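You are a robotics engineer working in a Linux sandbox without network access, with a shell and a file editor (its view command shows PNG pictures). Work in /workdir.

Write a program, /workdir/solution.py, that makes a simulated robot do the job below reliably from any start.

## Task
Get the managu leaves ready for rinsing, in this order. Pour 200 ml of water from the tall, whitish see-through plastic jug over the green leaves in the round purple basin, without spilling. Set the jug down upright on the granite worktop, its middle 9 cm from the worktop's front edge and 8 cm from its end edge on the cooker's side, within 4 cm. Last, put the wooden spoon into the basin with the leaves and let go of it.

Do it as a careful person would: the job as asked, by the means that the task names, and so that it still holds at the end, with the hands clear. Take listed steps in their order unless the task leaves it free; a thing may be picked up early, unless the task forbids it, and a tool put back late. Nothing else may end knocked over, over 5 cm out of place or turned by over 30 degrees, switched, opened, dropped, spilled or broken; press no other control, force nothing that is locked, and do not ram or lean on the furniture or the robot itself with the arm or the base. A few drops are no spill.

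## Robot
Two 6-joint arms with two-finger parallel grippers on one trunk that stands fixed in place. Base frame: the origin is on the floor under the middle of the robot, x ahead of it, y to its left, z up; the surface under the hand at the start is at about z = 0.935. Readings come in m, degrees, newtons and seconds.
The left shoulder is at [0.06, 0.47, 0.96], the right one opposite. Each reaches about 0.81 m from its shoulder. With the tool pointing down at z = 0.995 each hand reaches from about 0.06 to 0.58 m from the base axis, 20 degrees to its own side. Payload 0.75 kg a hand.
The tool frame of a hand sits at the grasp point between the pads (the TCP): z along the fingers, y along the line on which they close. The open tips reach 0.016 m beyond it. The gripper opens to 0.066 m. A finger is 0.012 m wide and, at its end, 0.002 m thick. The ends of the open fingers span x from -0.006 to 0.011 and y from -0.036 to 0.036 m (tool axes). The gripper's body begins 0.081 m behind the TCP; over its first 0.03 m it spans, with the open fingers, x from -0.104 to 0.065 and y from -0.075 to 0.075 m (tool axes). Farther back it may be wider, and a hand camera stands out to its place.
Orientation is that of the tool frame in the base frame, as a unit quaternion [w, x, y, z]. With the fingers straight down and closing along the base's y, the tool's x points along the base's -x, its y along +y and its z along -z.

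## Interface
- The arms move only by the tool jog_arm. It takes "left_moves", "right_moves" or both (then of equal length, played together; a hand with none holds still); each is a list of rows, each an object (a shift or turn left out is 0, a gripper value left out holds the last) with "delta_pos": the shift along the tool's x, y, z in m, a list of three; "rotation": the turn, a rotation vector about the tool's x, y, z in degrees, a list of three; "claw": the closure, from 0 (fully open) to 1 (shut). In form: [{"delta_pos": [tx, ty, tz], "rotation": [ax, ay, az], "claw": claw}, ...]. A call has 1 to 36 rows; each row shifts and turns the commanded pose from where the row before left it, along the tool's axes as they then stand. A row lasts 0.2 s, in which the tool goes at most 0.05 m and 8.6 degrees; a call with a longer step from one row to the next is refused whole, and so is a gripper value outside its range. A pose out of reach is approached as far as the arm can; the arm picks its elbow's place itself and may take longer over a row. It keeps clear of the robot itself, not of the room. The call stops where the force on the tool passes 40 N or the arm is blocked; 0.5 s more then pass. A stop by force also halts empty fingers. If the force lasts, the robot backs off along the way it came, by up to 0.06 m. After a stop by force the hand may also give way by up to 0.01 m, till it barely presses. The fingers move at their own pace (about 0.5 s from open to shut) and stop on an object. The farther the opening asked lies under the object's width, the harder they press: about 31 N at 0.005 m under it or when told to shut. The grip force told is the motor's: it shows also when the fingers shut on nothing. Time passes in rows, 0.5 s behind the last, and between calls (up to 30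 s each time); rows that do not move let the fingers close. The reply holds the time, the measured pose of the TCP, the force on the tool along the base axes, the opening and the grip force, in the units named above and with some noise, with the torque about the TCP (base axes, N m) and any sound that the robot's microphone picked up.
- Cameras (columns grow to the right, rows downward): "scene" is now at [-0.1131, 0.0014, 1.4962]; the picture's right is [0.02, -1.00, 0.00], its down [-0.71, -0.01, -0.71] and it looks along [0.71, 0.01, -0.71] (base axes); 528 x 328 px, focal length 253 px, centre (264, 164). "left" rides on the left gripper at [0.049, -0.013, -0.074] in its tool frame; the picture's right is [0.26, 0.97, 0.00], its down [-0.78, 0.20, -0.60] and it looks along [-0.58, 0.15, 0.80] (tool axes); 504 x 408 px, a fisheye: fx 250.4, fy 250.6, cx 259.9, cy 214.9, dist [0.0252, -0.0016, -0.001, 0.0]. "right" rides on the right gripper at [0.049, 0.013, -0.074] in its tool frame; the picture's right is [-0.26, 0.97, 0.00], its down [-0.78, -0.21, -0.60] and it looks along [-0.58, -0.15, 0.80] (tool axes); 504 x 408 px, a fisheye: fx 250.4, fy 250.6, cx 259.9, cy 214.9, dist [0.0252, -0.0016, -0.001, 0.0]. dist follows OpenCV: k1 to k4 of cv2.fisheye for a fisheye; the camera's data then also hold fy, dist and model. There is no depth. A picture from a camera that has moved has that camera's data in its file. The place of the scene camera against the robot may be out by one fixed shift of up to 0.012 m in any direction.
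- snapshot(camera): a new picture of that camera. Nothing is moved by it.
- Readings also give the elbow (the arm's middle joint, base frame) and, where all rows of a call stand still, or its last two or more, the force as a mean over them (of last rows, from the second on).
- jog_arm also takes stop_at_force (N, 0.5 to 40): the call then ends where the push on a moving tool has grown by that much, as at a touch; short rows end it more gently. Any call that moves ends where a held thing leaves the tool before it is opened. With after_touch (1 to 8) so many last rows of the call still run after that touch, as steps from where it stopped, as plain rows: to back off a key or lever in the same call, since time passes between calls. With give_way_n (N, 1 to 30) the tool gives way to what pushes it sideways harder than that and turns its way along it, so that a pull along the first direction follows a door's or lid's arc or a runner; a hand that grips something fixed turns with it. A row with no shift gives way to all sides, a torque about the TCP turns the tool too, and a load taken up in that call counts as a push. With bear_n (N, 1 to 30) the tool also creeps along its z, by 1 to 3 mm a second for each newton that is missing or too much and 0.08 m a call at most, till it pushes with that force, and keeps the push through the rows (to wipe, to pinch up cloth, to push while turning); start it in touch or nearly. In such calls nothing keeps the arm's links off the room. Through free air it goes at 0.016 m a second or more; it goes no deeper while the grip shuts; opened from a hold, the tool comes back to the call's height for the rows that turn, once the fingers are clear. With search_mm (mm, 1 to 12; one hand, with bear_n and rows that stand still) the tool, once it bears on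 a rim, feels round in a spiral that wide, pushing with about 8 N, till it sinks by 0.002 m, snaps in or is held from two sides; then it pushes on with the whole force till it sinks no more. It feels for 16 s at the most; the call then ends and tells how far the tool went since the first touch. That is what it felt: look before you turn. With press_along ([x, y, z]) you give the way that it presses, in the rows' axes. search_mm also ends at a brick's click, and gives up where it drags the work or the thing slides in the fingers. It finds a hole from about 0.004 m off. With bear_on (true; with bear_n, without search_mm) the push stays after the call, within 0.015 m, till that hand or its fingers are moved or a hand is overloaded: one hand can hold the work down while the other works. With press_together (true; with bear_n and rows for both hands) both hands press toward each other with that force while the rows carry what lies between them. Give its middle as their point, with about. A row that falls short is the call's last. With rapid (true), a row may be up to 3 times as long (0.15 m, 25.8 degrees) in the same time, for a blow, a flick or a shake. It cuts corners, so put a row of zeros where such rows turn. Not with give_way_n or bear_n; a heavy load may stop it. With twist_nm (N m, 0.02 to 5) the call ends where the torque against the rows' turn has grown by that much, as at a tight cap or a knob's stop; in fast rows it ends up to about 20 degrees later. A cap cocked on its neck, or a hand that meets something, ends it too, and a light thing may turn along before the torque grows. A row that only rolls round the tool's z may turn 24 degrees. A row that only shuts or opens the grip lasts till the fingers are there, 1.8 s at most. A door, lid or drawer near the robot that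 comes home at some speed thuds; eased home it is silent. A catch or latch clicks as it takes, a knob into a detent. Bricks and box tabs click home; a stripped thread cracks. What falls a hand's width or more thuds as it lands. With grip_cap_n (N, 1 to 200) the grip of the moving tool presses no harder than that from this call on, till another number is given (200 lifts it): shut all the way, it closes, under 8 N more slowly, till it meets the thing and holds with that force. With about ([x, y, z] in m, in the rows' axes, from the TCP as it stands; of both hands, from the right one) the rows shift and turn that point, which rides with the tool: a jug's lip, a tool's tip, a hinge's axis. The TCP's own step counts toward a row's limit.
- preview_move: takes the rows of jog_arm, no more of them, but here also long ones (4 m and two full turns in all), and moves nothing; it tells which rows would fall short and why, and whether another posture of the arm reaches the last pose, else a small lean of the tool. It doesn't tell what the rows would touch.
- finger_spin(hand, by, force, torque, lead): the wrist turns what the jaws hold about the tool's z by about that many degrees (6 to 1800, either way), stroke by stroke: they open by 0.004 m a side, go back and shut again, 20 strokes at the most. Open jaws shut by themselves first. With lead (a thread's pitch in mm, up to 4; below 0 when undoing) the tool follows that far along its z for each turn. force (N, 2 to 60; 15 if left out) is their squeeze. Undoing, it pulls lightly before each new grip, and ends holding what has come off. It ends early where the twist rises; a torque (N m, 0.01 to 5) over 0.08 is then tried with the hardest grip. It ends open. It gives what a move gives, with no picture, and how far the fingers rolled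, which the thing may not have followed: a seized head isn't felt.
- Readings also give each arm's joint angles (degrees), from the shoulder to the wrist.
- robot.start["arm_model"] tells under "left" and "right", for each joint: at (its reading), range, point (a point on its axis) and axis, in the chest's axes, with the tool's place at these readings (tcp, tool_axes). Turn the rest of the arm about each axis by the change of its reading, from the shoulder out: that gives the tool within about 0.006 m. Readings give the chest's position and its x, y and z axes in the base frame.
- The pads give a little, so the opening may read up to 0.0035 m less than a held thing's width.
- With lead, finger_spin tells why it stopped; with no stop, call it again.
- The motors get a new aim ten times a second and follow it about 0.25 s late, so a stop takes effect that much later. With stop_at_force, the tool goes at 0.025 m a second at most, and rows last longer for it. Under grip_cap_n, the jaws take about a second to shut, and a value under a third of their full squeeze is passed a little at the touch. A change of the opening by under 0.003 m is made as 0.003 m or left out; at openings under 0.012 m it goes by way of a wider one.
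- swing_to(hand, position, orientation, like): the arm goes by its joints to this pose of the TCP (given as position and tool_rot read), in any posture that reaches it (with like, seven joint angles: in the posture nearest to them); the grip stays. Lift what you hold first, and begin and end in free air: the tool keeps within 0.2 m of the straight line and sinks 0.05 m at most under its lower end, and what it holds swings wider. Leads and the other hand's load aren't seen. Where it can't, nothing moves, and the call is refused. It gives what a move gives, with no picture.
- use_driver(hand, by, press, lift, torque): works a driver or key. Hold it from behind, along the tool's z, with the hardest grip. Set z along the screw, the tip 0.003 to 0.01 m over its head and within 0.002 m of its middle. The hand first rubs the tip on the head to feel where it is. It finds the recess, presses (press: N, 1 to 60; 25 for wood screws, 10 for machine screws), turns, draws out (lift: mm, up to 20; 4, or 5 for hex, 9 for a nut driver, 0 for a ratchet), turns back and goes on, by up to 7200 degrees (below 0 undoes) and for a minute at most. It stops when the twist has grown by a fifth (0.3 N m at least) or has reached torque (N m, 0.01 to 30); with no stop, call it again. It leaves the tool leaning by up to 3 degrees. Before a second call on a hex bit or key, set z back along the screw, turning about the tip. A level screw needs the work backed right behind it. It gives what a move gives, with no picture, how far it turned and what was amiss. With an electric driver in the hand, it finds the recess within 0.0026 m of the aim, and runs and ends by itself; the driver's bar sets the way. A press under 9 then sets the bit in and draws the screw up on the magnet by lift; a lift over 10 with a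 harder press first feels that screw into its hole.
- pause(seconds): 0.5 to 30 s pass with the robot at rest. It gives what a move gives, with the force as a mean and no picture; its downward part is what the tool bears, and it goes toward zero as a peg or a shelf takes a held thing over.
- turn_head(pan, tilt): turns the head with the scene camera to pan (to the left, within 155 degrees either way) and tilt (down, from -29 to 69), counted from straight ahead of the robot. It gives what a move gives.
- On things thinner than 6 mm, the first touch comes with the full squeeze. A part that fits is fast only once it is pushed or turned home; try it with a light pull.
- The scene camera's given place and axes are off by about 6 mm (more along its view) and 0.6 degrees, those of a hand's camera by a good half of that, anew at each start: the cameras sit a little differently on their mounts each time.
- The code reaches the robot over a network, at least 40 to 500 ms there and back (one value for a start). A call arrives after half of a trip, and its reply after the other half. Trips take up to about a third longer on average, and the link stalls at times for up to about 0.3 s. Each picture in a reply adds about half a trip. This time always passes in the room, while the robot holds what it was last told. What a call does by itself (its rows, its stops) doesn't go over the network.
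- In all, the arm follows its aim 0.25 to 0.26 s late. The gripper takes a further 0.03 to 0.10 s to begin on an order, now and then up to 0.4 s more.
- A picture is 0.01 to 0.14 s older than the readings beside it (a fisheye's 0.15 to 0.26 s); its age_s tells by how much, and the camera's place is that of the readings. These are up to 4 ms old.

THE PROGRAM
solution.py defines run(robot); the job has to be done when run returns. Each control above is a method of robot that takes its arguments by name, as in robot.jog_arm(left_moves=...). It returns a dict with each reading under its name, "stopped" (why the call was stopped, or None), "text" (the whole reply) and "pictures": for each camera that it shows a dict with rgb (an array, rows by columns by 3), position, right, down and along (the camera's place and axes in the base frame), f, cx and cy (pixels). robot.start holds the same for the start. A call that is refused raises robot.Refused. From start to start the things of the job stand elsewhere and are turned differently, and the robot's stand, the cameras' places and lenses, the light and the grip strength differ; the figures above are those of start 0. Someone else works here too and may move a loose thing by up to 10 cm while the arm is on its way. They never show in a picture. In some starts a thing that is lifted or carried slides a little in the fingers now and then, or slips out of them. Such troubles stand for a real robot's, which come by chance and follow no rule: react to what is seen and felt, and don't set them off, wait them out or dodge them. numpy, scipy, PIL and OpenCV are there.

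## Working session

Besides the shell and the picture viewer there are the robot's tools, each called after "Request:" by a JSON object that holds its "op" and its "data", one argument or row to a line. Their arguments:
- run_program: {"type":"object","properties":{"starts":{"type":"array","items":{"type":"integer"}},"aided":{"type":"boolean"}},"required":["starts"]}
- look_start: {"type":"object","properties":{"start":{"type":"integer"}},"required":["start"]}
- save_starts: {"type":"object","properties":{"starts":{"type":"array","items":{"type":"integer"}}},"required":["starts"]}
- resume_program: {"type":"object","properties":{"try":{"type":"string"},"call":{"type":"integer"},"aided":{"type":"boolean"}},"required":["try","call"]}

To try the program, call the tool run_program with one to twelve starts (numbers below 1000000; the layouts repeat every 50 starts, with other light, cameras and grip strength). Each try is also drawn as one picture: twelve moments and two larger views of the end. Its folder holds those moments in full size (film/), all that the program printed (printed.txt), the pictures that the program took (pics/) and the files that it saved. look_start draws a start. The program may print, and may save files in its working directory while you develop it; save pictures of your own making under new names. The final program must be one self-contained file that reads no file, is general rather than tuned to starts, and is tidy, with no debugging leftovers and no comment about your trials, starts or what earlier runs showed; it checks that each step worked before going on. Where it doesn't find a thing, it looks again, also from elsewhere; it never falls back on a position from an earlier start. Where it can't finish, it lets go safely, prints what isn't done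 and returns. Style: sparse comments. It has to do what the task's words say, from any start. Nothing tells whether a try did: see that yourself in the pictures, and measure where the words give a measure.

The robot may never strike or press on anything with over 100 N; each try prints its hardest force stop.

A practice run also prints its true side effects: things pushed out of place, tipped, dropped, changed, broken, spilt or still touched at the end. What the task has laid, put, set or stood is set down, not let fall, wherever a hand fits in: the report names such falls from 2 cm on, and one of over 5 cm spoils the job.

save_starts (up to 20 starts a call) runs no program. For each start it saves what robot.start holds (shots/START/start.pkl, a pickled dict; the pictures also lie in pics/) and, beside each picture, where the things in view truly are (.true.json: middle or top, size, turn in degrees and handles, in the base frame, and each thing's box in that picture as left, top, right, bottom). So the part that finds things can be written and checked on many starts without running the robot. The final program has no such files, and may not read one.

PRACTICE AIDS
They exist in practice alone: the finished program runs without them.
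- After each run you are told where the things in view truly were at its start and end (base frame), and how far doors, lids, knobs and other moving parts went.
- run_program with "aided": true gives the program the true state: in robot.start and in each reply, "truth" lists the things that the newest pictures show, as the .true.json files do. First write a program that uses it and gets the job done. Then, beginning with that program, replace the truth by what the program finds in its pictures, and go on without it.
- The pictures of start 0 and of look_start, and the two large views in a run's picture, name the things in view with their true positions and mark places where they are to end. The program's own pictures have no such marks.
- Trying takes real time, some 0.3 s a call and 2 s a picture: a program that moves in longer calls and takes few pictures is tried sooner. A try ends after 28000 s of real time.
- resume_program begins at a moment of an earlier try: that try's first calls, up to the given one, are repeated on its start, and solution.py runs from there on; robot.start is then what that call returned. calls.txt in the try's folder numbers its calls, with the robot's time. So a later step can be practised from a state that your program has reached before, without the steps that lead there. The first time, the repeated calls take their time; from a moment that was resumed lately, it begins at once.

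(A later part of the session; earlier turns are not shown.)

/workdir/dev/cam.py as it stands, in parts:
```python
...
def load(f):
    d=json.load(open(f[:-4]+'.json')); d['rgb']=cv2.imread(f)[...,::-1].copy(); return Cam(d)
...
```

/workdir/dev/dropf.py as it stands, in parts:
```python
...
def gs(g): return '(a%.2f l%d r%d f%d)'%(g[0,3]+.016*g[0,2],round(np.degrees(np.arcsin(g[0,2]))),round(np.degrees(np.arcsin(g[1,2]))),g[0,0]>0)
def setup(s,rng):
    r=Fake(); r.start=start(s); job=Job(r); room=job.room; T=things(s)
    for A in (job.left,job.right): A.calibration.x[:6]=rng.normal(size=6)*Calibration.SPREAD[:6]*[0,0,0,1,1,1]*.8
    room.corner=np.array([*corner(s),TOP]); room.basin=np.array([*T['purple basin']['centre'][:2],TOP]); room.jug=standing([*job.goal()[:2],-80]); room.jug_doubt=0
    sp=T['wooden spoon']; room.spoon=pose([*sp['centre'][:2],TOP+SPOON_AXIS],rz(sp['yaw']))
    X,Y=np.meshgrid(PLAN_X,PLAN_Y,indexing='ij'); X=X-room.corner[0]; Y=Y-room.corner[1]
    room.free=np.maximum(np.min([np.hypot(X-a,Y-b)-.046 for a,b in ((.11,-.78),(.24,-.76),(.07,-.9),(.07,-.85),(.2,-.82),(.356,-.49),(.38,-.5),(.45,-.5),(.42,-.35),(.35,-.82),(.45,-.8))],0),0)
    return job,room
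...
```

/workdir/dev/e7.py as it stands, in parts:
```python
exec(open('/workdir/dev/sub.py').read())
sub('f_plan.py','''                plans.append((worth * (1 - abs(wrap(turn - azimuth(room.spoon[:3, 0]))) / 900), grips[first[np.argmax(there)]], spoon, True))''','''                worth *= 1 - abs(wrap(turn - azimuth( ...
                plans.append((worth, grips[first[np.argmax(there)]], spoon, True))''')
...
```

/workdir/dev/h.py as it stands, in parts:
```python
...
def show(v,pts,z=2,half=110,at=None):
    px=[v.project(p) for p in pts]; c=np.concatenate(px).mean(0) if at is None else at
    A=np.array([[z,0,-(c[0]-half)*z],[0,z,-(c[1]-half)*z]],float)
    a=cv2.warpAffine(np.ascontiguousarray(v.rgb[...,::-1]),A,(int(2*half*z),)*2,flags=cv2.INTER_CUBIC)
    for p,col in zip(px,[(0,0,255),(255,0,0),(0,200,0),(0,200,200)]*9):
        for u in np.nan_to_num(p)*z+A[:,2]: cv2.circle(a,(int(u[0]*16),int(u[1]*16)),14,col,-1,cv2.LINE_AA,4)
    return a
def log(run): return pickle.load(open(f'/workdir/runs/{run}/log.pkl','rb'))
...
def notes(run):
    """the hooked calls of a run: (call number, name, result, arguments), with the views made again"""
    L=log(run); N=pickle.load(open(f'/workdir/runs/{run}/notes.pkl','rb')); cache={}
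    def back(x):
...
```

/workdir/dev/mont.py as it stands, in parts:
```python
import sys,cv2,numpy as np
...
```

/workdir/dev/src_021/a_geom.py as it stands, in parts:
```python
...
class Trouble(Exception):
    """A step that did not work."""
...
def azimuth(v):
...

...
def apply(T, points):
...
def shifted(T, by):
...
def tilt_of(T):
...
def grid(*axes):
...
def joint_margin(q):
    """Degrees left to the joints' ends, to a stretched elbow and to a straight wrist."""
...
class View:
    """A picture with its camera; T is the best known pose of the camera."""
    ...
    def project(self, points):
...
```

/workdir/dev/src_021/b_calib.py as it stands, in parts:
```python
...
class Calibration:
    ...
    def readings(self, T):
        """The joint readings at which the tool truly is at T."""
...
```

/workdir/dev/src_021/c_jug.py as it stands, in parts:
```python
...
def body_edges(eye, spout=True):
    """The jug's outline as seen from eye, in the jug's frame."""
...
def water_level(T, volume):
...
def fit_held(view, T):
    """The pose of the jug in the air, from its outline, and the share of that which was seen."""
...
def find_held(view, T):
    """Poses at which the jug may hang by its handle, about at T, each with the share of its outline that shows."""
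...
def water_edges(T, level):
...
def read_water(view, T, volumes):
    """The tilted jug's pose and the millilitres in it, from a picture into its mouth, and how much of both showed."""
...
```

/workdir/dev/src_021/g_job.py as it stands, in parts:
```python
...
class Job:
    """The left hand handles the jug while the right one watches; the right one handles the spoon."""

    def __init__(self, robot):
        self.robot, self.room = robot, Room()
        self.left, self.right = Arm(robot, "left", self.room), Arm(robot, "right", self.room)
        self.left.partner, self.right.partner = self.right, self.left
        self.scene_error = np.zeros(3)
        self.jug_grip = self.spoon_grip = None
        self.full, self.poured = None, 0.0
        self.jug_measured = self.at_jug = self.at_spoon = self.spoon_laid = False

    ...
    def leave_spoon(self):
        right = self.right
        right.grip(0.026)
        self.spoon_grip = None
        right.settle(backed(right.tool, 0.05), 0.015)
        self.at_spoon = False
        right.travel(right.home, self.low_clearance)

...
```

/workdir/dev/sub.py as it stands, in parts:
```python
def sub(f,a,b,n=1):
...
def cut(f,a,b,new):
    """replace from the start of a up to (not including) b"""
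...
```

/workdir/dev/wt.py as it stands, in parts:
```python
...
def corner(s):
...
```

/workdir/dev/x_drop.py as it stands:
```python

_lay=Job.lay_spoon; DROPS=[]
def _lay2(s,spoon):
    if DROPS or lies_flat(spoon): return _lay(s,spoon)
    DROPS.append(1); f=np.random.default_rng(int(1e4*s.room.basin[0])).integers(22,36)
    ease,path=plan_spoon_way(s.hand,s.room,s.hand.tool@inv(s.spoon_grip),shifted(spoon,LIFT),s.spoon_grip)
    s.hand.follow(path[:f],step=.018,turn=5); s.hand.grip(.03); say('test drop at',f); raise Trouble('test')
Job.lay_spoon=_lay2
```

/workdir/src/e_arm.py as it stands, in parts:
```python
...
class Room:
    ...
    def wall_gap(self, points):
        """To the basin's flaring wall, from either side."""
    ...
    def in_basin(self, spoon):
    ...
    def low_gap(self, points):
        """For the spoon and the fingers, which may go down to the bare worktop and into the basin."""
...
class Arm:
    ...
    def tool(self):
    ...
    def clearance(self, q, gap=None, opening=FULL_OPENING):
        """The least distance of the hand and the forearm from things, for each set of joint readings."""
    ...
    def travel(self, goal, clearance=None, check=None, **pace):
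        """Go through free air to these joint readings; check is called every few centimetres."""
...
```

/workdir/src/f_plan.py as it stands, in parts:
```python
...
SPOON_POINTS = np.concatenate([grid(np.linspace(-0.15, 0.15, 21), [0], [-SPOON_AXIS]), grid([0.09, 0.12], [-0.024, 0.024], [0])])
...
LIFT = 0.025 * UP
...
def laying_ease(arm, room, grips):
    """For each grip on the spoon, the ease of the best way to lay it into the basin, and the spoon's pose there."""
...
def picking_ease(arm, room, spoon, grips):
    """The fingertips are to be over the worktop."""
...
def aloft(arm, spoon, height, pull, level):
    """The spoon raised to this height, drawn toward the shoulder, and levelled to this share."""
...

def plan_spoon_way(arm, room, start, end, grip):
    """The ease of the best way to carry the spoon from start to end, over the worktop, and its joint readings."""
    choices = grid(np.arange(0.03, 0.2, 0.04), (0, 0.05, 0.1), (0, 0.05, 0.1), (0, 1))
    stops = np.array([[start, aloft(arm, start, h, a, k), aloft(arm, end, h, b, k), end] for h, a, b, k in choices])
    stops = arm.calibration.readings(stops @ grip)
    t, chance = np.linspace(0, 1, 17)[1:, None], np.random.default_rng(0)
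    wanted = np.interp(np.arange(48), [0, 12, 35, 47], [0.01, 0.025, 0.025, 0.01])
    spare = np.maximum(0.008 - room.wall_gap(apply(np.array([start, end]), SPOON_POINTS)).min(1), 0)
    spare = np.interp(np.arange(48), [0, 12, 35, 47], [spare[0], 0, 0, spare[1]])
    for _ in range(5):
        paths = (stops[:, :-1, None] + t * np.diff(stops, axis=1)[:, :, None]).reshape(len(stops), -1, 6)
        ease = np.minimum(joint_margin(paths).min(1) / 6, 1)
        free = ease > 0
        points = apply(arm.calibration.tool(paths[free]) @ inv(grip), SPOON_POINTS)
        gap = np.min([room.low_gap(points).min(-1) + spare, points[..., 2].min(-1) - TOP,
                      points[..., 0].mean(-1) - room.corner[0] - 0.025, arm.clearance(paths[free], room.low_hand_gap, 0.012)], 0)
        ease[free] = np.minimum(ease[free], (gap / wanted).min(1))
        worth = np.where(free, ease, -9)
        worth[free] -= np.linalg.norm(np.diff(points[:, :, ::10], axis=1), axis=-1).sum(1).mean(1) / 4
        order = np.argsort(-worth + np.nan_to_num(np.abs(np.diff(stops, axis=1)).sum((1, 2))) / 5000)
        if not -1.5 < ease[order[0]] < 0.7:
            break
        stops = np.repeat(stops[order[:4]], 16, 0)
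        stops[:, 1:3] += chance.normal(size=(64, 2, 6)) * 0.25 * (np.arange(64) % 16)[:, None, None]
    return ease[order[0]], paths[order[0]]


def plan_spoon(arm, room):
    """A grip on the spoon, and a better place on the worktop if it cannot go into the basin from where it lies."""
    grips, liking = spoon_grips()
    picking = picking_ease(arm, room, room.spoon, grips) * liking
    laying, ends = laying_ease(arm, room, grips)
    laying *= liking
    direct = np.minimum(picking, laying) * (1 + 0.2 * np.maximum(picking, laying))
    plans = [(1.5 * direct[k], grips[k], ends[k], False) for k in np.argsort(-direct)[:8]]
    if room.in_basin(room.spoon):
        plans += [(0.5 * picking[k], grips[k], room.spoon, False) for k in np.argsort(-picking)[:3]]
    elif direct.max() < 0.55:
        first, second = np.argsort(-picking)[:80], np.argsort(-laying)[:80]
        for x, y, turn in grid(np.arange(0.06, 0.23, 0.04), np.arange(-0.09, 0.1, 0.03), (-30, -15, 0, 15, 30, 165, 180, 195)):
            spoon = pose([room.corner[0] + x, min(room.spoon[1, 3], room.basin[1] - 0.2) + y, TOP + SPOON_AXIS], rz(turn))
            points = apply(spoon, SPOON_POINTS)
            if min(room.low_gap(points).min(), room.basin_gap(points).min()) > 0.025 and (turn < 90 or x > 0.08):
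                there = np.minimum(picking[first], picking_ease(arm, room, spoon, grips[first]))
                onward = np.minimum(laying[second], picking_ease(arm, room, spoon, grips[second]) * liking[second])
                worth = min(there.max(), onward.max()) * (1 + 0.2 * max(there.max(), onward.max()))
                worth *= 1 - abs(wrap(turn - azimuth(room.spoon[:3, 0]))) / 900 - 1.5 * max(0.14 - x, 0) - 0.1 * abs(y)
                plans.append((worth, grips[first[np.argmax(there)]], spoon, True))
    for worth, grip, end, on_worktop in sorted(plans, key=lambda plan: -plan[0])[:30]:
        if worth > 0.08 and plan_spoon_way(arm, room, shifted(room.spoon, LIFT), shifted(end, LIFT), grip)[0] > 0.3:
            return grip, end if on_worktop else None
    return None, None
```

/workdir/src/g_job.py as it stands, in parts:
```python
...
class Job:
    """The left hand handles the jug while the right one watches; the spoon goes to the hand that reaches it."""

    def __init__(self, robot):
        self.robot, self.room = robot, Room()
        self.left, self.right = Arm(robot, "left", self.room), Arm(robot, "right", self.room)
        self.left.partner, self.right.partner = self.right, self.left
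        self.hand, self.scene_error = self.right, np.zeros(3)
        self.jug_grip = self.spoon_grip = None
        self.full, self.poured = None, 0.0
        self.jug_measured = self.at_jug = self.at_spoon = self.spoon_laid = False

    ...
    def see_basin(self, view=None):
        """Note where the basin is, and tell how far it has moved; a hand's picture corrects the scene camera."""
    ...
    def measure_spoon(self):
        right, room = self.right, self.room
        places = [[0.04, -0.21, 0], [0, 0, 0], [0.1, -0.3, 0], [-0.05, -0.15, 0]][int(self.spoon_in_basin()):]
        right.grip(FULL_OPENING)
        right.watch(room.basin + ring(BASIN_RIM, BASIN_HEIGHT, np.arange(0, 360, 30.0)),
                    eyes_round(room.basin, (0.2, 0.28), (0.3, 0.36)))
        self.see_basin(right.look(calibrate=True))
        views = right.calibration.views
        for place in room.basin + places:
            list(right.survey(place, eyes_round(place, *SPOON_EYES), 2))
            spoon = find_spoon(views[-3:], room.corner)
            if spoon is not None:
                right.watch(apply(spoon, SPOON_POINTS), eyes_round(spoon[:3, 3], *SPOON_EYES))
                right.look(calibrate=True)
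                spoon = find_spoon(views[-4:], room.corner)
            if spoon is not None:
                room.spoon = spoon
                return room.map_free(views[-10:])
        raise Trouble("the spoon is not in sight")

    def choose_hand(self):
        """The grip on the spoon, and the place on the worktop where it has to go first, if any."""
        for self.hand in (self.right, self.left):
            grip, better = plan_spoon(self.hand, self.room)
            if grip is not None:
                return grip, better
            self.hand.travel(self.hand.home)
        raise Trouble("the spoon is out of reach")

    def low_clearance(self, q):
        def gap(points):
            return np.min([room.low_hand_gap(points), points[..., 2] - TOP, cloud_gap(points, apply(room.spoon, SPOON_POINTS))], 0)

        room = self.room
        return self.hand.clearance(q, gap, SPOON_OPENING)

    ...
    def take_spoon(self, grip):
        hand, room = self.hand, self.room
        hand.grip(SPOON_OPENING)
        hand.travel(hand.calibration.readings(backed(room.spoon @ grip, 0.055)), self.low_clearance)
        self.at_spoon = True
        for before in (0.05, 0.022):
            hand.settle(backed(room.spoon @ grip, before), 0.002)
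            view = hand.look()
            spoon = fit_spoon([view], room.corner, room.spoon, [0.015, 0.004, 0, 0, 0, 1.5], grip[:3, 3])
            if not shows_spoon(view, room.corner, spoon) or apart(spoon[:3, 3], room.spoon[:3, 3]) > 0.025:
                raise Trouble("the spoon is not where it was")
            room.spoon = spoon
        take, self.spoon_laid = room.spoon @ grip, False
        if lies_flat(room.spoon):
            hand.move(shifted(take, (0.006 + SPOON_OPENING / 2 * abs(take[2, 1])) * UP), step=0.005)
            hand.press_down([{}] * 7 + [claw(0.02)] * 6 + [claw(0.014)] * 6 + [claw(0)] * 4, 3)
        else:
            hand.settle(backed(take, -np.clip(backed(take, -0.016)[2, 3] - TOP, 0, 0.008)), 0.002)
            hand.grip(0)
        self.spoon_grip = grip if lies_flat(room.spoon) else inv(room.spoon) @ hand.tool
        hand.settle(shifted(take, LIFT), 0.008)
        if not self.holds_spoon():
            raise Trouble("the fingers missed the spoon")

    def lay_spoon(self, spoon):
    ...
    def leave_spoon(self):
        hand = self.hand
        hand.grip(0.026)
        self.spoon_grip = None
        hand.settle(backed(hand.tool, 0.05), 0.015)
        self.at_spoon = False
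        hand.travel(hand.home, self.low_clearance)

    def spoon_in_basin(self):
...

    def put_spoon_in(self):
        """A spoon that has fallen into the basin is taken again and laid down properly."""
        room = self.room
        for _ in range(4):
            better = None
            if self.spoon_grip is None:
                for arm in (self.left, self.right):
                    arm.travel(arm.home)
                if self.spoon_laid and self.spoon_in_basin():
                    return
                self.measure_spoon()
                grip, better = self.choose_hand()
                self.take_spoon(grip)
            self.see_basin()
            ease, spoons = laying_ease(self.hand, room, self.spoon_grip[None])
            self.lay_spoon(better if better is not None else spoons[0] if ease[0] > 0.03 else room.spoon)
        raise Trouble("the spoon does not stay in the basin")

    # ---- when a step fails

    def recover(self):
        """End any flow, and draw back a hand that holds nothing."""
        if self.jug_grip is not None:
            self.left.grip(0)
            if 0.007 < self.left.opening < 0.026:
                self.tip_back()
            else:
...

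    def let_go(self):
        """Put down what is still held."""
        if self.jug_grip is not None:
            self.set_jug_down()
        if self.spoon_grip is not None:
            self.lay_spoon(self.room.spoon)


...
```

```bash
cd /workdir; cat > /tmp/e.py <<'E'
exec(open('/workdir/dev/sub.py').read())
import re
cut('f_plan.py','def plan_spoon_way(','def plan_spoon(','''def plan_spoon_way(arm, room, start, end, grip):
    """The ease of the best low way to carry the spoon from start to end, over the worktop, and its joint readings."""
    choices = grid((0.03, 0.08, 0.136, 0.16), (0, 0.05, 0.1), (0, 0.05, 0.1), (0, 1))
    stops = np.array([[start, aloft(arm, start, h, a, k), aloft(arm, end, h, b, k), end] for h, a, b, k in choices])
    stops = arm.calibration.readings(stops @ grip)
    t, chance = np.linspace(0, 1, 17)[1:, None], np.random.default_rng(0)
    wanted = np.interp(np.arange(48), [0, 12, 35, 47], [0.01, 0.02, 0.02, 0.01])
    spare = np.maximum(0.008 - room.wall_gap(apply(np.array([start, end]), SPOON_POINTS)).min(1), 0)
    spare = np.interp(np.arange(48), [0, 12, 35, 47], [spare[0], 0, 0, spare[1]])
    for _ in range(5):
        paths = (stops[:, :-1, None] + t * np.diff(stops, axis=1)[:, :, None]).reshape(len(stops), -1, 6)
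        ease = np.minimum(joint_margin(paths).min(1) / 6, 1)
        free = ease > 0
        spoons = arm.calibration.tool(paths[free]) @ inv(grip)
        points = apply(spoons, SPOON_POINTS)
        gap = np.min([room.low_gap(points).min(-1) + spare, points[..., 2].min(-1) - TOP, spoons[..., 0, 3] - room.corner[0] - 0.025,
                      arm.clearance(paths[free], room.low_hand_gap, 0.012)], 0)
        ease[free] = np.minimum(ease[free], (gap / wanted).min(1))
        worth = np.where(free, ease, -9) - np.nan_to_num(np.abs(np.diff(stops, axis=1)).sum((1, 2))) / 2000
        worth[free] -= 8 * spoons[..., 2, 3].max(1)
        order = np.argsort(-worth)
        if ease[order[0]] < -1.5:
            break
        stops = np.repeat(stops[order[:3]], 16, 0)
        stops[:, 1:3] += chance.normal(size=(48, 2, 6)) * 0.15 * (np.arange(48) % 16)[:, None, None]
    return ease[order[0]], paths[order[0]]


''')
sub('f_plan.py','''    if room.in_basin(room.spoon):
        plans += [(0.5 * picking[k], grips[k], room.spoon, False) for k in np.argsort(-picking)[:3]]
    elif direct.max() < 0.55:
''','''    if direct.max() < 0.55:
''')
cut('g_job.py','    def choose_hand(self):','    def low_clearance','')
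s=open('/workdir/src/g_job.py').read()
a=s.index('    def low_clearance'); b=s.index('    def let_go')
t=s[a:b].replace('self.hand','self.right').replace('hand, room =','right, room =').replace('hand = self','right = self').replace('hand.','right.').replace('(hand,','(right,')
open('/workdir/src/g_job.py','w').write(s[:a]+t+s[b:])
sub('g_job.py','self.hand, self.scene_error = self.right, np.zeros(3)','self.scene_error = np.zeros(3)')
sub('g_job.py','the spoon goes to the hand that reaches it.','the right one handles the spoon.')
cut('g_job.py','    def put_spoon_in(self):','    # ---- when a step fails','''    def put_spoon_in(self):
        right, room = self.right, self.room
        for _ in range(4):
            better = None
            if self.spoon_grip is None:
                right.travel(right.home)
                if self.spoon_laid and self.spoon_in_basin():
                    return
                self.measure_spoon()
                if room.in_basin(room.spoon):
                    print("The spoon slipped out of the fingers and fell the last part of its way into the basin.")
                    return right.travel(right.home)
                grip, better = plan_spoon(right, room)
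                if grip is None:
                    raise Trouble("the spoon is out of reach")
                self.take_spoon(grip)
            self.see_basin()
            ease, spoons = laying_ease(right, room, self.spoon_grip[None])
            self.lay_spoon(better if better is not None else spoons[0] if ease[0] > 0.03 else room.spoon)
        raise Trouble("the spoon does not stay in the basin")

''')
E
python3 /tmp/e.py; grep -n "hand\b" src/g_job.py | head -30; sed -i 's/s\.hand/s.right/g' dev/x_drop.py
cat > dev/spf.py <<'E'
__name__='x'
exec(open('/workdir/dev/dropf.py').read())
rng=np.random.default_rng(int(sys.argv[1]))
for s in (map(int,sys.argv[2].split(',')) if len(sys.argv)>2 else range(40)):
    job,room=setup(s,rng); R=job.right; msg='y%d'%azimuth(room.spoon[:3,0]); t0=time.time()
    for k in range(3):
        g,to=plan_spoon(R,room)
        if g is None: msg+=' NONE'; break
        p=picking_ease(R,room,room.spoon,g[None])[0]; msg+=' '+gs(g)+' pick %.2f'%p
        if to is None: l,e=laying_ease(R,room,g[None]); e=e[0]; msg+=' lay %.2f b%d roll%d'%(l[0],azimuth(e[:3,0]),np.degrees(np.arcsin(e[2,1]/.94)))
        else: e=to; msg+=' SHIFT y%d (%.2f %.2f)'%(azimuth(to[:3,0]),*(to-room.spoon)[:2,3])
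        t1=time.time(); w,path=plan_spoon_way(R,room,shifted(room.spoon,LIFT),shifted(e,LIFT),g); S=R.calibration.tool(path)@inv(g); over=np.linalg.norm(S[:,:2,3]-room.basin[:2],axis=1)<.1
        msg+=' way %.2f top %.3f over %.3f (%.1fs)'%(w,S[:,2,3].max()-TOP,S[over,2,3].max()-TOP if over.any() else 0,time.time()-t1)
        if to is None: break
        room.spoon=to; msg+=' |'
    print(s,msg,'%.0fs'%(time.time()-t0),flush=True)
E
(python3 dev/spf.py 0 0,1,2,3,4,5,6,7,8,9 > /tmp/f.txt &) ; python3 dev/spf.py 0 10,11,12,13,14,15,16,17,18,19; sleep 15; cat /tmp/f.txt
```

```text
28:    """The left hand handles the jug while the right one watches; the right one handles the spoon."""
52:        """As scene; if that fails, a hand looks from above."""
63:        """Note where the basin is, and tell how far it has moved; a hand's picture corrects the scene camera."""
152:        """Note how the jug now sits in the hand; tells whether it was seen."""
190:        """Bring the left hand to this grip on the standing jug, and shut it."""
220:            raise Trouble("the jug cannot be turned to the hand")
251:            raise Trouble("the jug does not show in the hand")
350:                raise Trouble("the jug does not show in the hand")
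479:        """End any flow, and draw back a hand that holds nothing."""
10 y180 (a0.03 l10 r0 f0) pick 0.88 lay 0.92 b144 roll-15 way 1.00 top 0.154 over 0.153 (0.9s) 13s
11 y176 (a-0.01 l20 r0 f1) pick 1.00 lay 0.73 b108 roll-30 way 1.00 top 0.171 over 0.162 (0.8s) 7s
12 y167 (a0.01 l0 r0 f0) pick 1.00 SHIFT y29 (-0.01 0.00) way 1.00 top 0.116 over 0.000 (0.8s) | (a-0.11 l40 r0 f0) pick 1.00 lay 0.98 b48 roll0 way 1.00 top 0.145 over 0.145 (0.7s) 10s
13 y-1 (a-0.01 l10 r0 f0) pick 0.65 lay 0.94 b-12 roll15 way 1.00 top 0.147 over 0.147 (0.8s) 12s
14 y-177 (a0.01 l10 r0 f1) pick 1.00 lay 0.96 b-144 roll0 way 0.94 top 0.189 over 0.189 (0.7s) 15s
15 y5 (a-0.01 l20 r0 f0) pick 0.86 lay 0.77 b0 roll30 way 1.00 top 0.145 over 0.144 (0.7s) 6s
16 y180 (a-0.05 l0 r-14 f0) pick 0.71 lay 0.63 b132 roll-15 way 1.00 top 0.157 over 0.155 (0.7s) 11s
17 y-3 (a-0.01 l10 r0 f1) pick 0.91 lay 0.95 b0 roll15 way 1.00 top 0.144 over 0.144 (1.1s) 15s
18 y174 (a-0.01 l20 r0 f1) pick 1.00 lay 0.74 b119 roll-30 way 1.00 top 0.164 over 0.155 (0.8s) 9s
19 y-24 (a-0.01 l30 r0 f1) pick 0.71 lay 0.81 b-12 roll30 way 1.00 top 0.146 over 0.146 (1.1s) 8s
0 y180 (a0.03 l0 r0 f0) pick 0.95 SHIFT y165 (-0.02 0.03) way 1.00 top 0.031 over 0.000 (1.2s) | (a-0.01 l20 r0 f0) pick 0.90 lay 0.75 b119 roll-30 way 1.00 top 0.165 over 0.152 (0.7s) 19s
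1 y180 (a-0.05 l0 r0 f1) pick 0.42 lay 0.92 b144 roll-15 way 1.00 top 0.156 over 0.153 (1.0s) 14s
2 y180 (a-0.11 l0 r0 f0) pick 0.43 lay 0.78 b119 roll-15 way 1.00 top 0.151 over 0.140 (0.7s) 13s
3 y-11 (a0.01 l10 r28 f0) pick 1.00 lay 0.95 b-12 roll-15 way 1.00 top 0.149 over 0.149 (0.9s) 14s
4 y-12 (a-0.03 l20 r0 f0) pick 0.84 lay 0.93 b12 roll15 way 1.00 top 0.145 over 0.144 (1.2s) 13s
5 y-173 (a0.01 l0 r0 f1) pick 1.00 SHIFT y165 (-0.04 0.00) way 1.00 top 0.031 over 0.000 (1.0s) | (a-0.01 l30 r0 f1) pick 0.94 lay 0.76 b108 roll-30 way 1.00 top 0.154 over 0.143 (1.1s) 20s
6 y-5 (a-0.05 l40 r0 f1) pick 1.00 lay 0.95 b36 roll0 way 1.00 top 0.151 over 0.149 (1.1s) 7s
7 y180 (a-0.11 l-10 r0 f0) pick 0.25 lay 0.81 b144 roll-15 way 1.00 top 0.154 over 0.151 (1.1s) 20s
```

```bash
cd /workdir; cut -c1-220 runs/018_start2/printed.txt | head -50; echo; cut -c1-220 runs/018_start16/printed.txt | head -40; echo;  cut -c1-220 runs/018_start8/printed.txt | head -20
```

```text
[24 56] find_jug (0.4102 0.2717 0.9356 y-9.6 t0.2) need0 true(0.405 0.274 0.935 y-11 t0) water 372
[28 71] look_round corner [0.296 0.386] L [-4. -0.  1.] R [-1.  2. -0.  2.]
[30 71] plan_turn 0.91 (0.4102 0.2717 0.9600 y-49.6 t0.0)
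[63 137] find_jug (0.4170 0.2766 0.9358 y-53.2 t0.2) need0 true(0.414 0.280 0.935 y-54 t0) water 367
[103 210] read_water low share 0.67 V 337
[103 210] read_water low share 0.67 V 337
[106 215] read_water low share 0.64 V 354
[106 215] read_water low share 0.67 V 364
[106 215] read_water low share 0.66 V 338
[106 215] read_water low share 0.66 V 371
[106 215] read_water low share 0.64 V 352
[106 215] read_water low share 0.63 V 343
[106 215] read_water low share 0.63 V 360
[108 220] read_water low share 0.63 V 354
[108 220] read_water low share 0.64 V 344
[108 220] read_water low share 0.61 V 356
[108 220] read_water low share 0.61 V 362
[108 220] read_water low share 0.63 V 364
[108 220] read_water low share 0.66 V 349
[108 220] read_water low share 0.56 V 241
[110 223] read_water low share 0.63 V 354
[110 223] read_water low share 0.61 V 369
[110 223] read_water low share 0.63 V 361
[110 223] read_water low share 0.66 V 369
[110 223] read_water low share 0.63 V 343
[110 223] read_water low share 0.64 V 346
[110 223] read_water low share 0.61 V 342
Setback: the water in the jug cannot be seen.
[113 232] tip_back full None poured 0 64.8:365 67.3:352 69.2:338
[128 257] read_water low share 0.63 V 350
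[128 257] read_water low share 0.59 V 316
[128 257] read_water low share 0.64 V 360
[128 257] read_water low share 0.63 V 349
[128 257] read_water low share 0.64 V 358
[128 257] read_water low share 0.66 V 329
[128 257] read_water low share 0.61 V 340
[130 261] read_water low share 0.63 V 351
[130 261] read_water low share 0.63 V 355
[130 261] read_water low share 0.63 V 365
[130 261] read_water low share 0.64 V 350
[130 261] read_water low share 0.61 V 353
[130 261] read_water low share 0.63 V 354
[130 261] read_water low share 0.63 V 360
[132 265] read_water low share 0.67 V 363
[132 265] read_water low share 0.61 V 369
[132 265] read_water low share 0.67 V 347
[132 265] read_water low share 0.66 V 357
[132 265] read_water low share 0.63 V 358
[132 265] read_water low share 0.61 V 346
[135 269] read_water low share 0.67 V 366

[24 48] find_jug (0.5057 0.2604 0.9368 y-119.9 t0.0) need0 true(0.505 0.261 0.935 y-120 t0) water 346
[27 54] look_round corner [0.296 0.388] L [-2.  2.  1.] R [ 0. -1. -1.  1.]
[53 89] plan_carry 1.00 top 0.08 roll 9
[82 139] read_water low share 0.62 V 303
[82 139] read_water low share 0.62 V 303
[82 139] read_water low share 0.61 V 303
[82 139] read_water low share 0.64 V 319
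[82 139] read_water low share 0.63 V 302
[82 139] read_water low share 0.62 V 297
[82 139] read_water low share 0.59 V 325
[84 141] read_water low share 0.63 V 298
[100 176] tip_back full 331 poured 208 66.0:336 69.1:331 69.4:327 69.6:329 72.4:314 73.8:294 76.1:254 76.7:218 78.2:172 79.8:141 80.5:123
[108 191] see_held not seen (0.3888 0.2944 0.9515 y-80.0 t1.1)
Setback: the jug does not show in the hand.
[110 195] tip_back full 331 poured 208 
[131 227] find_jug (0.3948 0.2997 0.9374 y-66.1 t0.1) need0 true(0.393 0.302 0.935 y-66 t0) water 145
[135 234] find_jug (0.3957 0.2995 0.9362 y-65.6 t0.2) need0 true(0.393 0.302 0.935 y-66 t0) water 149
[139 240] find_jug (0.3955 0.2994 0.9360 y-65.2 t0.1) need0 true(0.393 0.302 0.935 y-66 t0) water 149
[143 246] find_jug (0.3955 0.2991 0.9359 y-65.3 t0.2) need0 true(0.393 0.302 0.935 y-66 t0) water 153
[147 253] find_jug (0.3952 0.2994 0.9360 y-65.4 t0.2) need0 true(0.393 0.302 0.935 y-66 t0) water 150
[151 264] find_jug (0.3954 0.2995 0.9359 y-65.4 t0.2) need0 true(0.393 0.302 0.935 y-66 t0) water 149
Setback: the jug does not stand in sight.
[159 280] find_jug (0.3953 0.2997 0.9354 y-65.8 t0.1) need0 true(0.393 0.302 0.935 y-66 t0) water 147
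[163 286] find_jug (0.3951 0.2996 0.9354 y-65.7 t0.0) need0 true(0.393 0.302 0.935 y-66 t0) water 149
[178 321] plan_spoon [ 0.    -0.242 -0.97  -0.05 ] (0.4360 -0.2600 0.9410 y0.0 t0.0)
[210 399] plan_spoon [-0.174  0.    -0.985 -0.007] None
Setback: there is no free way for the right hand.
Setback: there is no free way for the right hand.
Setback: there is no free way for the right hand.
Setback: there is no free way for the right hand.
Setback: there is no free way for the right hand.
Not done: put the spoon into the basin. About 208 ml were poured.
[236 454] end cpu 75.213

[24 50] find_jug (0.5963 0.2338 0.9344 y103.0 t0.3) need3 true(0.562 0.318 0.935 y81 t0) water None
[31 71] find_jug (0.5600 0.3194 0.9396 y81.0 t0.1) need0 true(0.562 0.318 0.935 y81 t0) water 320
[34 78] look_round corner [0.34 0.39] L [ 1. -1.  2.] R [ 0. -0.  0.  0.]
[36 78] plan_turn 0.60 (0.4300 0.3100 0.9600 y-49.0 t0.0)
[69 140] find_jug (0.4360 0.3134 0.9386 y-48.2 t0.2) need0 true(0.438 0.314 0.935 y-48 t0) water 321
[139 268] tip_back full 310 poured 207 65.5:309 68.2:312 70.2:311 70.8:307 73.0:309 74.5:276 76.2:243 77.5:195 79.2:142 80.4:114 80.5:103
[157 305] NOTE left hand out of reach, approached as far as the arm can row 12 (row 12: the arm can't take that pose from this posture; short by 0.029 m and 4.0 degrees)
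[160 309] find_jug (0.4306 0.2971 0.9387 y-81.6 t0.1) need0 true(0.433 0.298 0.935 y-81 t0) water None
[175 344] plan_spoon [-0.766  0.    -0.643 -0.018] None
[199 397] wood_in_basin 41.7 cm2
Done: about 207 ml poured, the jug at its place, the spoon in the basin.
[199 397] end cpu 46.271
```

```bash
cd /workdir; cat > /tmp/a.py <<'E'
exec(open('/workdir/dev/h.py').read())
ims=[]
for run,calls in (('018_start2',(97,100,103,106,128)),('018_start16',(79,82,88))):
    N=notes(run); done=set()
    for i,n,r,a in N:
        if n=='read_water' and i not in done and (min(abs(i-c) for c in calls)<2):
            done.add(i); v=a[0]; T=r[0]; lev=water_level(T,r[1])-SHORE_DROP*T[2,2]
            e=body_edges(apply(inv(T),v.eye)); w=water_edges(T,lev)
            print(run,i,'V %.0f share %.2f'%(r[1],r[2]),'held share %.2f'%fit_held(v,T)[1],'tilt %.1f'%tilt_of(T),v.truth.get('plastic jug',{}).get('tilt'))
            c=v.project(apply(T,np.array([0,0,.13])))
            ims.append(np.vstack([show(v,[np.zeros((1,3))],2,85,c),show(v,[apply(T,e.points),w.points],2,85,c)]))
    del N
cv2.imwrite('/tmp/m.png',np.vstack([np.hstack(ims[:4]),np.hstack((ims[4:]+[0*ims[0]]*4)[:4])]))
E
python3 /tmp/a.py
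```

```text
018_start2 97 V 365 share 0.85 held share 0.75 tilt 64.8 64
018_start2 100 V 352 share 0.78 held share 0.68 tilt 67.3 67
018_start2 103 V 337 share 0.67 held share 0.58 tilt 69.2 69
018_start2 106 V 354 share 0.64 held share 0.58 tilt 69.2 69
018_start2 128 V 350 share 0.63 held share 0.53 tilt 68.4 68
018_start16 79 V 314 share 0.70 held share 0.62 tilt 72.4 71
018_start16 82 V 303 share 0.62 held share 0.58 tilt 73.2 73
018_start16 87 V 254 share 0.95 held share 0.87 tilt 76.1 75
```

View /tmp/m.png

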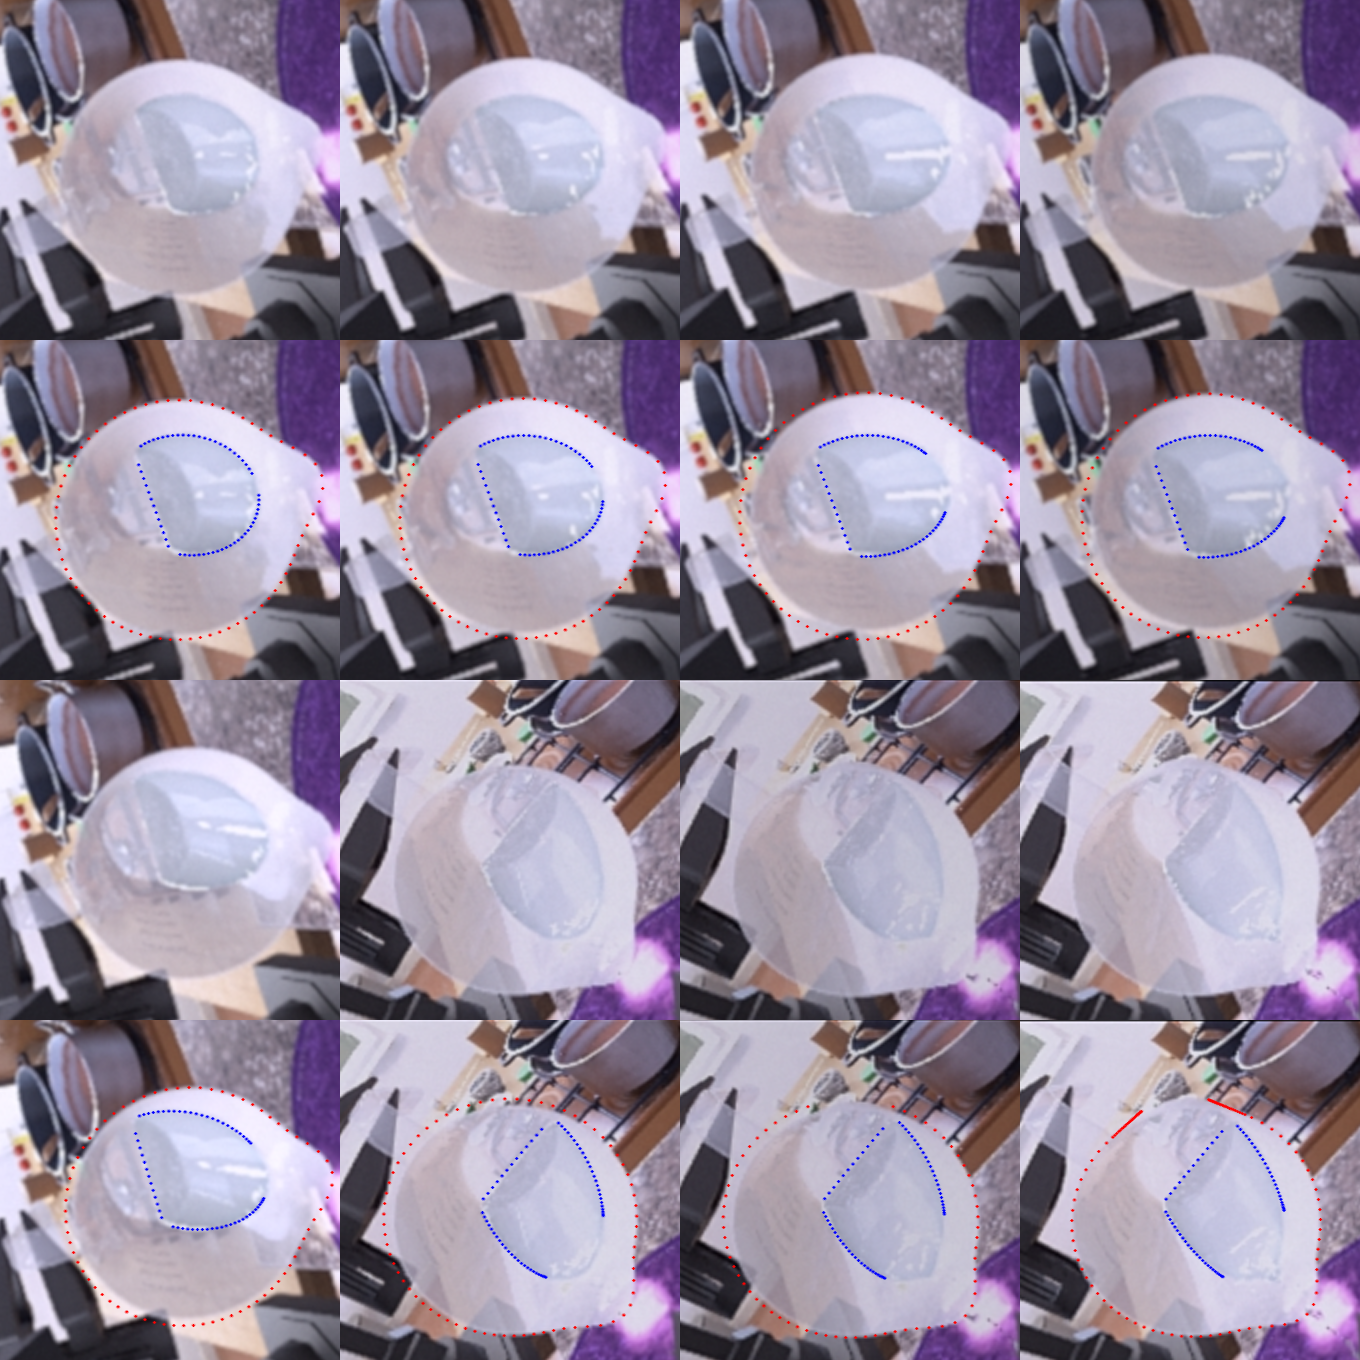

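```bash
cd /workdir; cat > dev/mkset.py <<'E'
exec(open('/workdir/dev/h.py').read())
import os; os.makedirs('/workdir/dev/set',exist_ok=True)
for run in sys.argv[1:]:
    L=log(run); N=pickle.load(open(f'/workdir/runs/{run}/notes.pkl','rb')); out=[]; seen=set(); pics={}
    def pk(x):
        name,kw,d=L[x[1]]; pics[x[1]]=(d['pictures'][kw['camera']],{t['name']:t for t in d.get('truth',[])}); return (x[1],x[2],np.packbits(x[3]))
    wat={}
    for i,n,r,a in N:
        if n=='read_water': wat.setdefault(a[0][1],[]).append((a[2],r))
    for i,n,r,a in N:
        if n=='fit_held' and a[0][1] not in seen: seen.add(a[0][1]); out.append(('held',[pk(a[0])],a[1],r,wat.get(a[0][1])))
        if n=='fit_standing' and len(a)==2: out.append(('stand',[pk(v) for v in a[0]],a[1],r,None))
        if n=='find_basin' and (a[0][1]%4==0 or 'dist' in L[a[0][1]][2]['pictures'][L[a[0][1]][1]['camera']]): out.append(('basin',[pk(a[0])],None,r,None))
    pickle.dump((out,pics),open(f'/workdir/dev/set/{run}.pkl','wb')); print(run,len(out)); del L,N
E
python3 dev/mkset.py $(ls runs | grep -E '^0(16|18)_'); cat >> dev/h.py <<'E'
def cases(run,kind):
    out,pics=pickle.load(open(f'/workdir/dev/set/{run}.pkl','rb'))
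    def mk(x):
        v=View(pics[x[0]][0]); v.T=x[1]; v.seen=np.unpackbits(x[2])[:v.seen.size].reshape(v.seen.shape); v.truth=pics[x[0]][1]; v.index=x[0]; return v
    for k,vs,T,r,w in out:
        if k==kind: yield [mk(x) for x in vs],T,r,w
SETS=sorted(f.split('/')[-1][:-4] for f in glob.glob('/workdir/dev/set/*.pkl'))
E
cat > dev/tw.py <<'E'
exec(open('/workdir/dev/h.py').read())
allsh=[]; allw=[]
for run in sys.argv[1:] or SETS:
    sh=[]; ws=[]; t0=time.time()
    for (v,),T,r,w in cases(run,'held'):
        if w is None:
            best=0
            for jug,s in find_held(v,T):
                best=max(best,s)
                if s>.62: break
            sh.append('%d'%(100*best)); allsh.append(best); continue
        best=(0,0,0)
        for jug,s in find_held(v,T):
            J,V,s=read_water(v,jug,w[0][0]); best=max(best,(s,V,tilt_of(J)))
            if s>.68: break
        ws.append('%.1f:%d(%d)'%(best[2],best[1],100*best[0])); allw.append(best[0])
    print(run,'%.0fs'%(time.time()-t0),' '.join(sh),'\n    ',' '.join(ws),flush=True)
print(np.percentile(allsh,[0,5,25,50]),np.percentile(allw,[0,5,25,50]))
E
python3 dev/tw.py
```

```text
016_start1 44
016_start2 47
016_start9 38
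018_start12 41
018_start16 60
018_start2 77
018_start30 40
018_start35 46
018_start8 50
016_start1 3s 82 89 90 93 90 88 83 83 83 
     64.3:377(71) 64.5:384(73) 64.0:374(71) 61.1:411(85) 64.0:385(89) 66.9:384(94) 69.2:376(95) 68.4:383(93) 70.1:389(92) 71.5:388(90) 72.9:342(98) 74.0:292(93) 76.5:241(95) 77.2:195(96) 77.9:183(100)
016_start2 2s 90 92 89 88 86 90 94 84 
     62.4:378(91) 65.5:374(80) 67.4:374(85) 68.8:376(98) 71.0:377(92) 71.7:356(100) 73.3:311(98) 74.9:268(100) 76.7:214(95) 78.1:179(98)
016_start9 2s 99 92 76 90 90 91 94 95 
     63.5:311(96) 67.5:299(98) 69.7:305(96) 70.7:302(96) 72.8:303(100) 74.5:283(100) 75.9:236(100) 78.0:191(88) 80.0:132(100) 80.9:112(98) 81.1:101(98)
018_start12 2s 71 71 69 71 71 82 92 85 
     67.2:387(96) 67.7:377(98) 68.2:388(98) 68.8:384(96) 71.0:375(100) 71.8:359(100) 73.8:305(90) 74.4:272(85) 77.3:210(91) 77.1:192(92) 76.9:189(98) 77.2:180(100)
018_start16 3s 84 87 78 74 68 65 60 69 68 81 71 
     66.0:335(83) 69.1:330(79) 69.4:326(79) 69.6:329(72) 72.4:313(69) 73.0:318(63) 73.8:294(97) 76.1:254(95) 76.7:217(94) 78.2:172(90) 79.8:140(85) 80.5:122(85)
018_start2 15s 91 83 83 72 81 82 93 80 85 89 
     64.8:364(85) 67.3:352(78) 69.2:337(68) 69.1:364(66) 69.7:349(65) 69.3:369(65) 65.5:401(76) 65.9:372(80) 69.0:329(65) 68.4:349(64) 68.1:364(68) 68.2:366(66) 68.9:351(65) 68.7:357(66) 62.3:376(82) 66.5:362(79) 68.7:355(76) 68.6:347(68) 70.7:349(64) 70.6:358(61) 69.8:355(62) 63.9:379(73) 66.6:372(94) 68.9:366(96) 68.4:362(96) 71.4:371(96) 72.5:343(96) 73.3:318(98) 74.9:274(94) 76.7:220(91) 78.4:177(96) 78.3:161(92)
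018_start30 2s 94 96 85 82 81 88 73 87 
     62.3:382(83) 65.7:368(80) 67.5:370(76) 68.4:373(98) 70.4:389(97) 71.3:371(93) 73.0:327(98) 74.6:271(100) 76.3:226(98) 77.8:188(100) 78.4:163(100)
018_start35 4s 88 82 62 75 78 69 68 71 
     65.3:315(92) 68.9:314(96) 70.0:313(100) 71.0:308(100) 72.9:302(96) 73.8:293(100) 74.7:271(71) 77.2:208(98) 78.5:169(100) 80.1:125(88) 80.6:106(98)
018_start8 3s 92 87 87 73 89 82 75 75 
     65.5:309(100) 68.2:312(100) 70.2:310(100) 70.8:306(100) 73.0:309(98) 74.5:275(98) 76.2:242(98) 77.5:195(96) 79.2:141(74) 80.4:114(81) 80.5:103(80)
[0.6075 0.6887 0.757  0.8357] [0.6139 0.6556 0.8083 0.9472]
```

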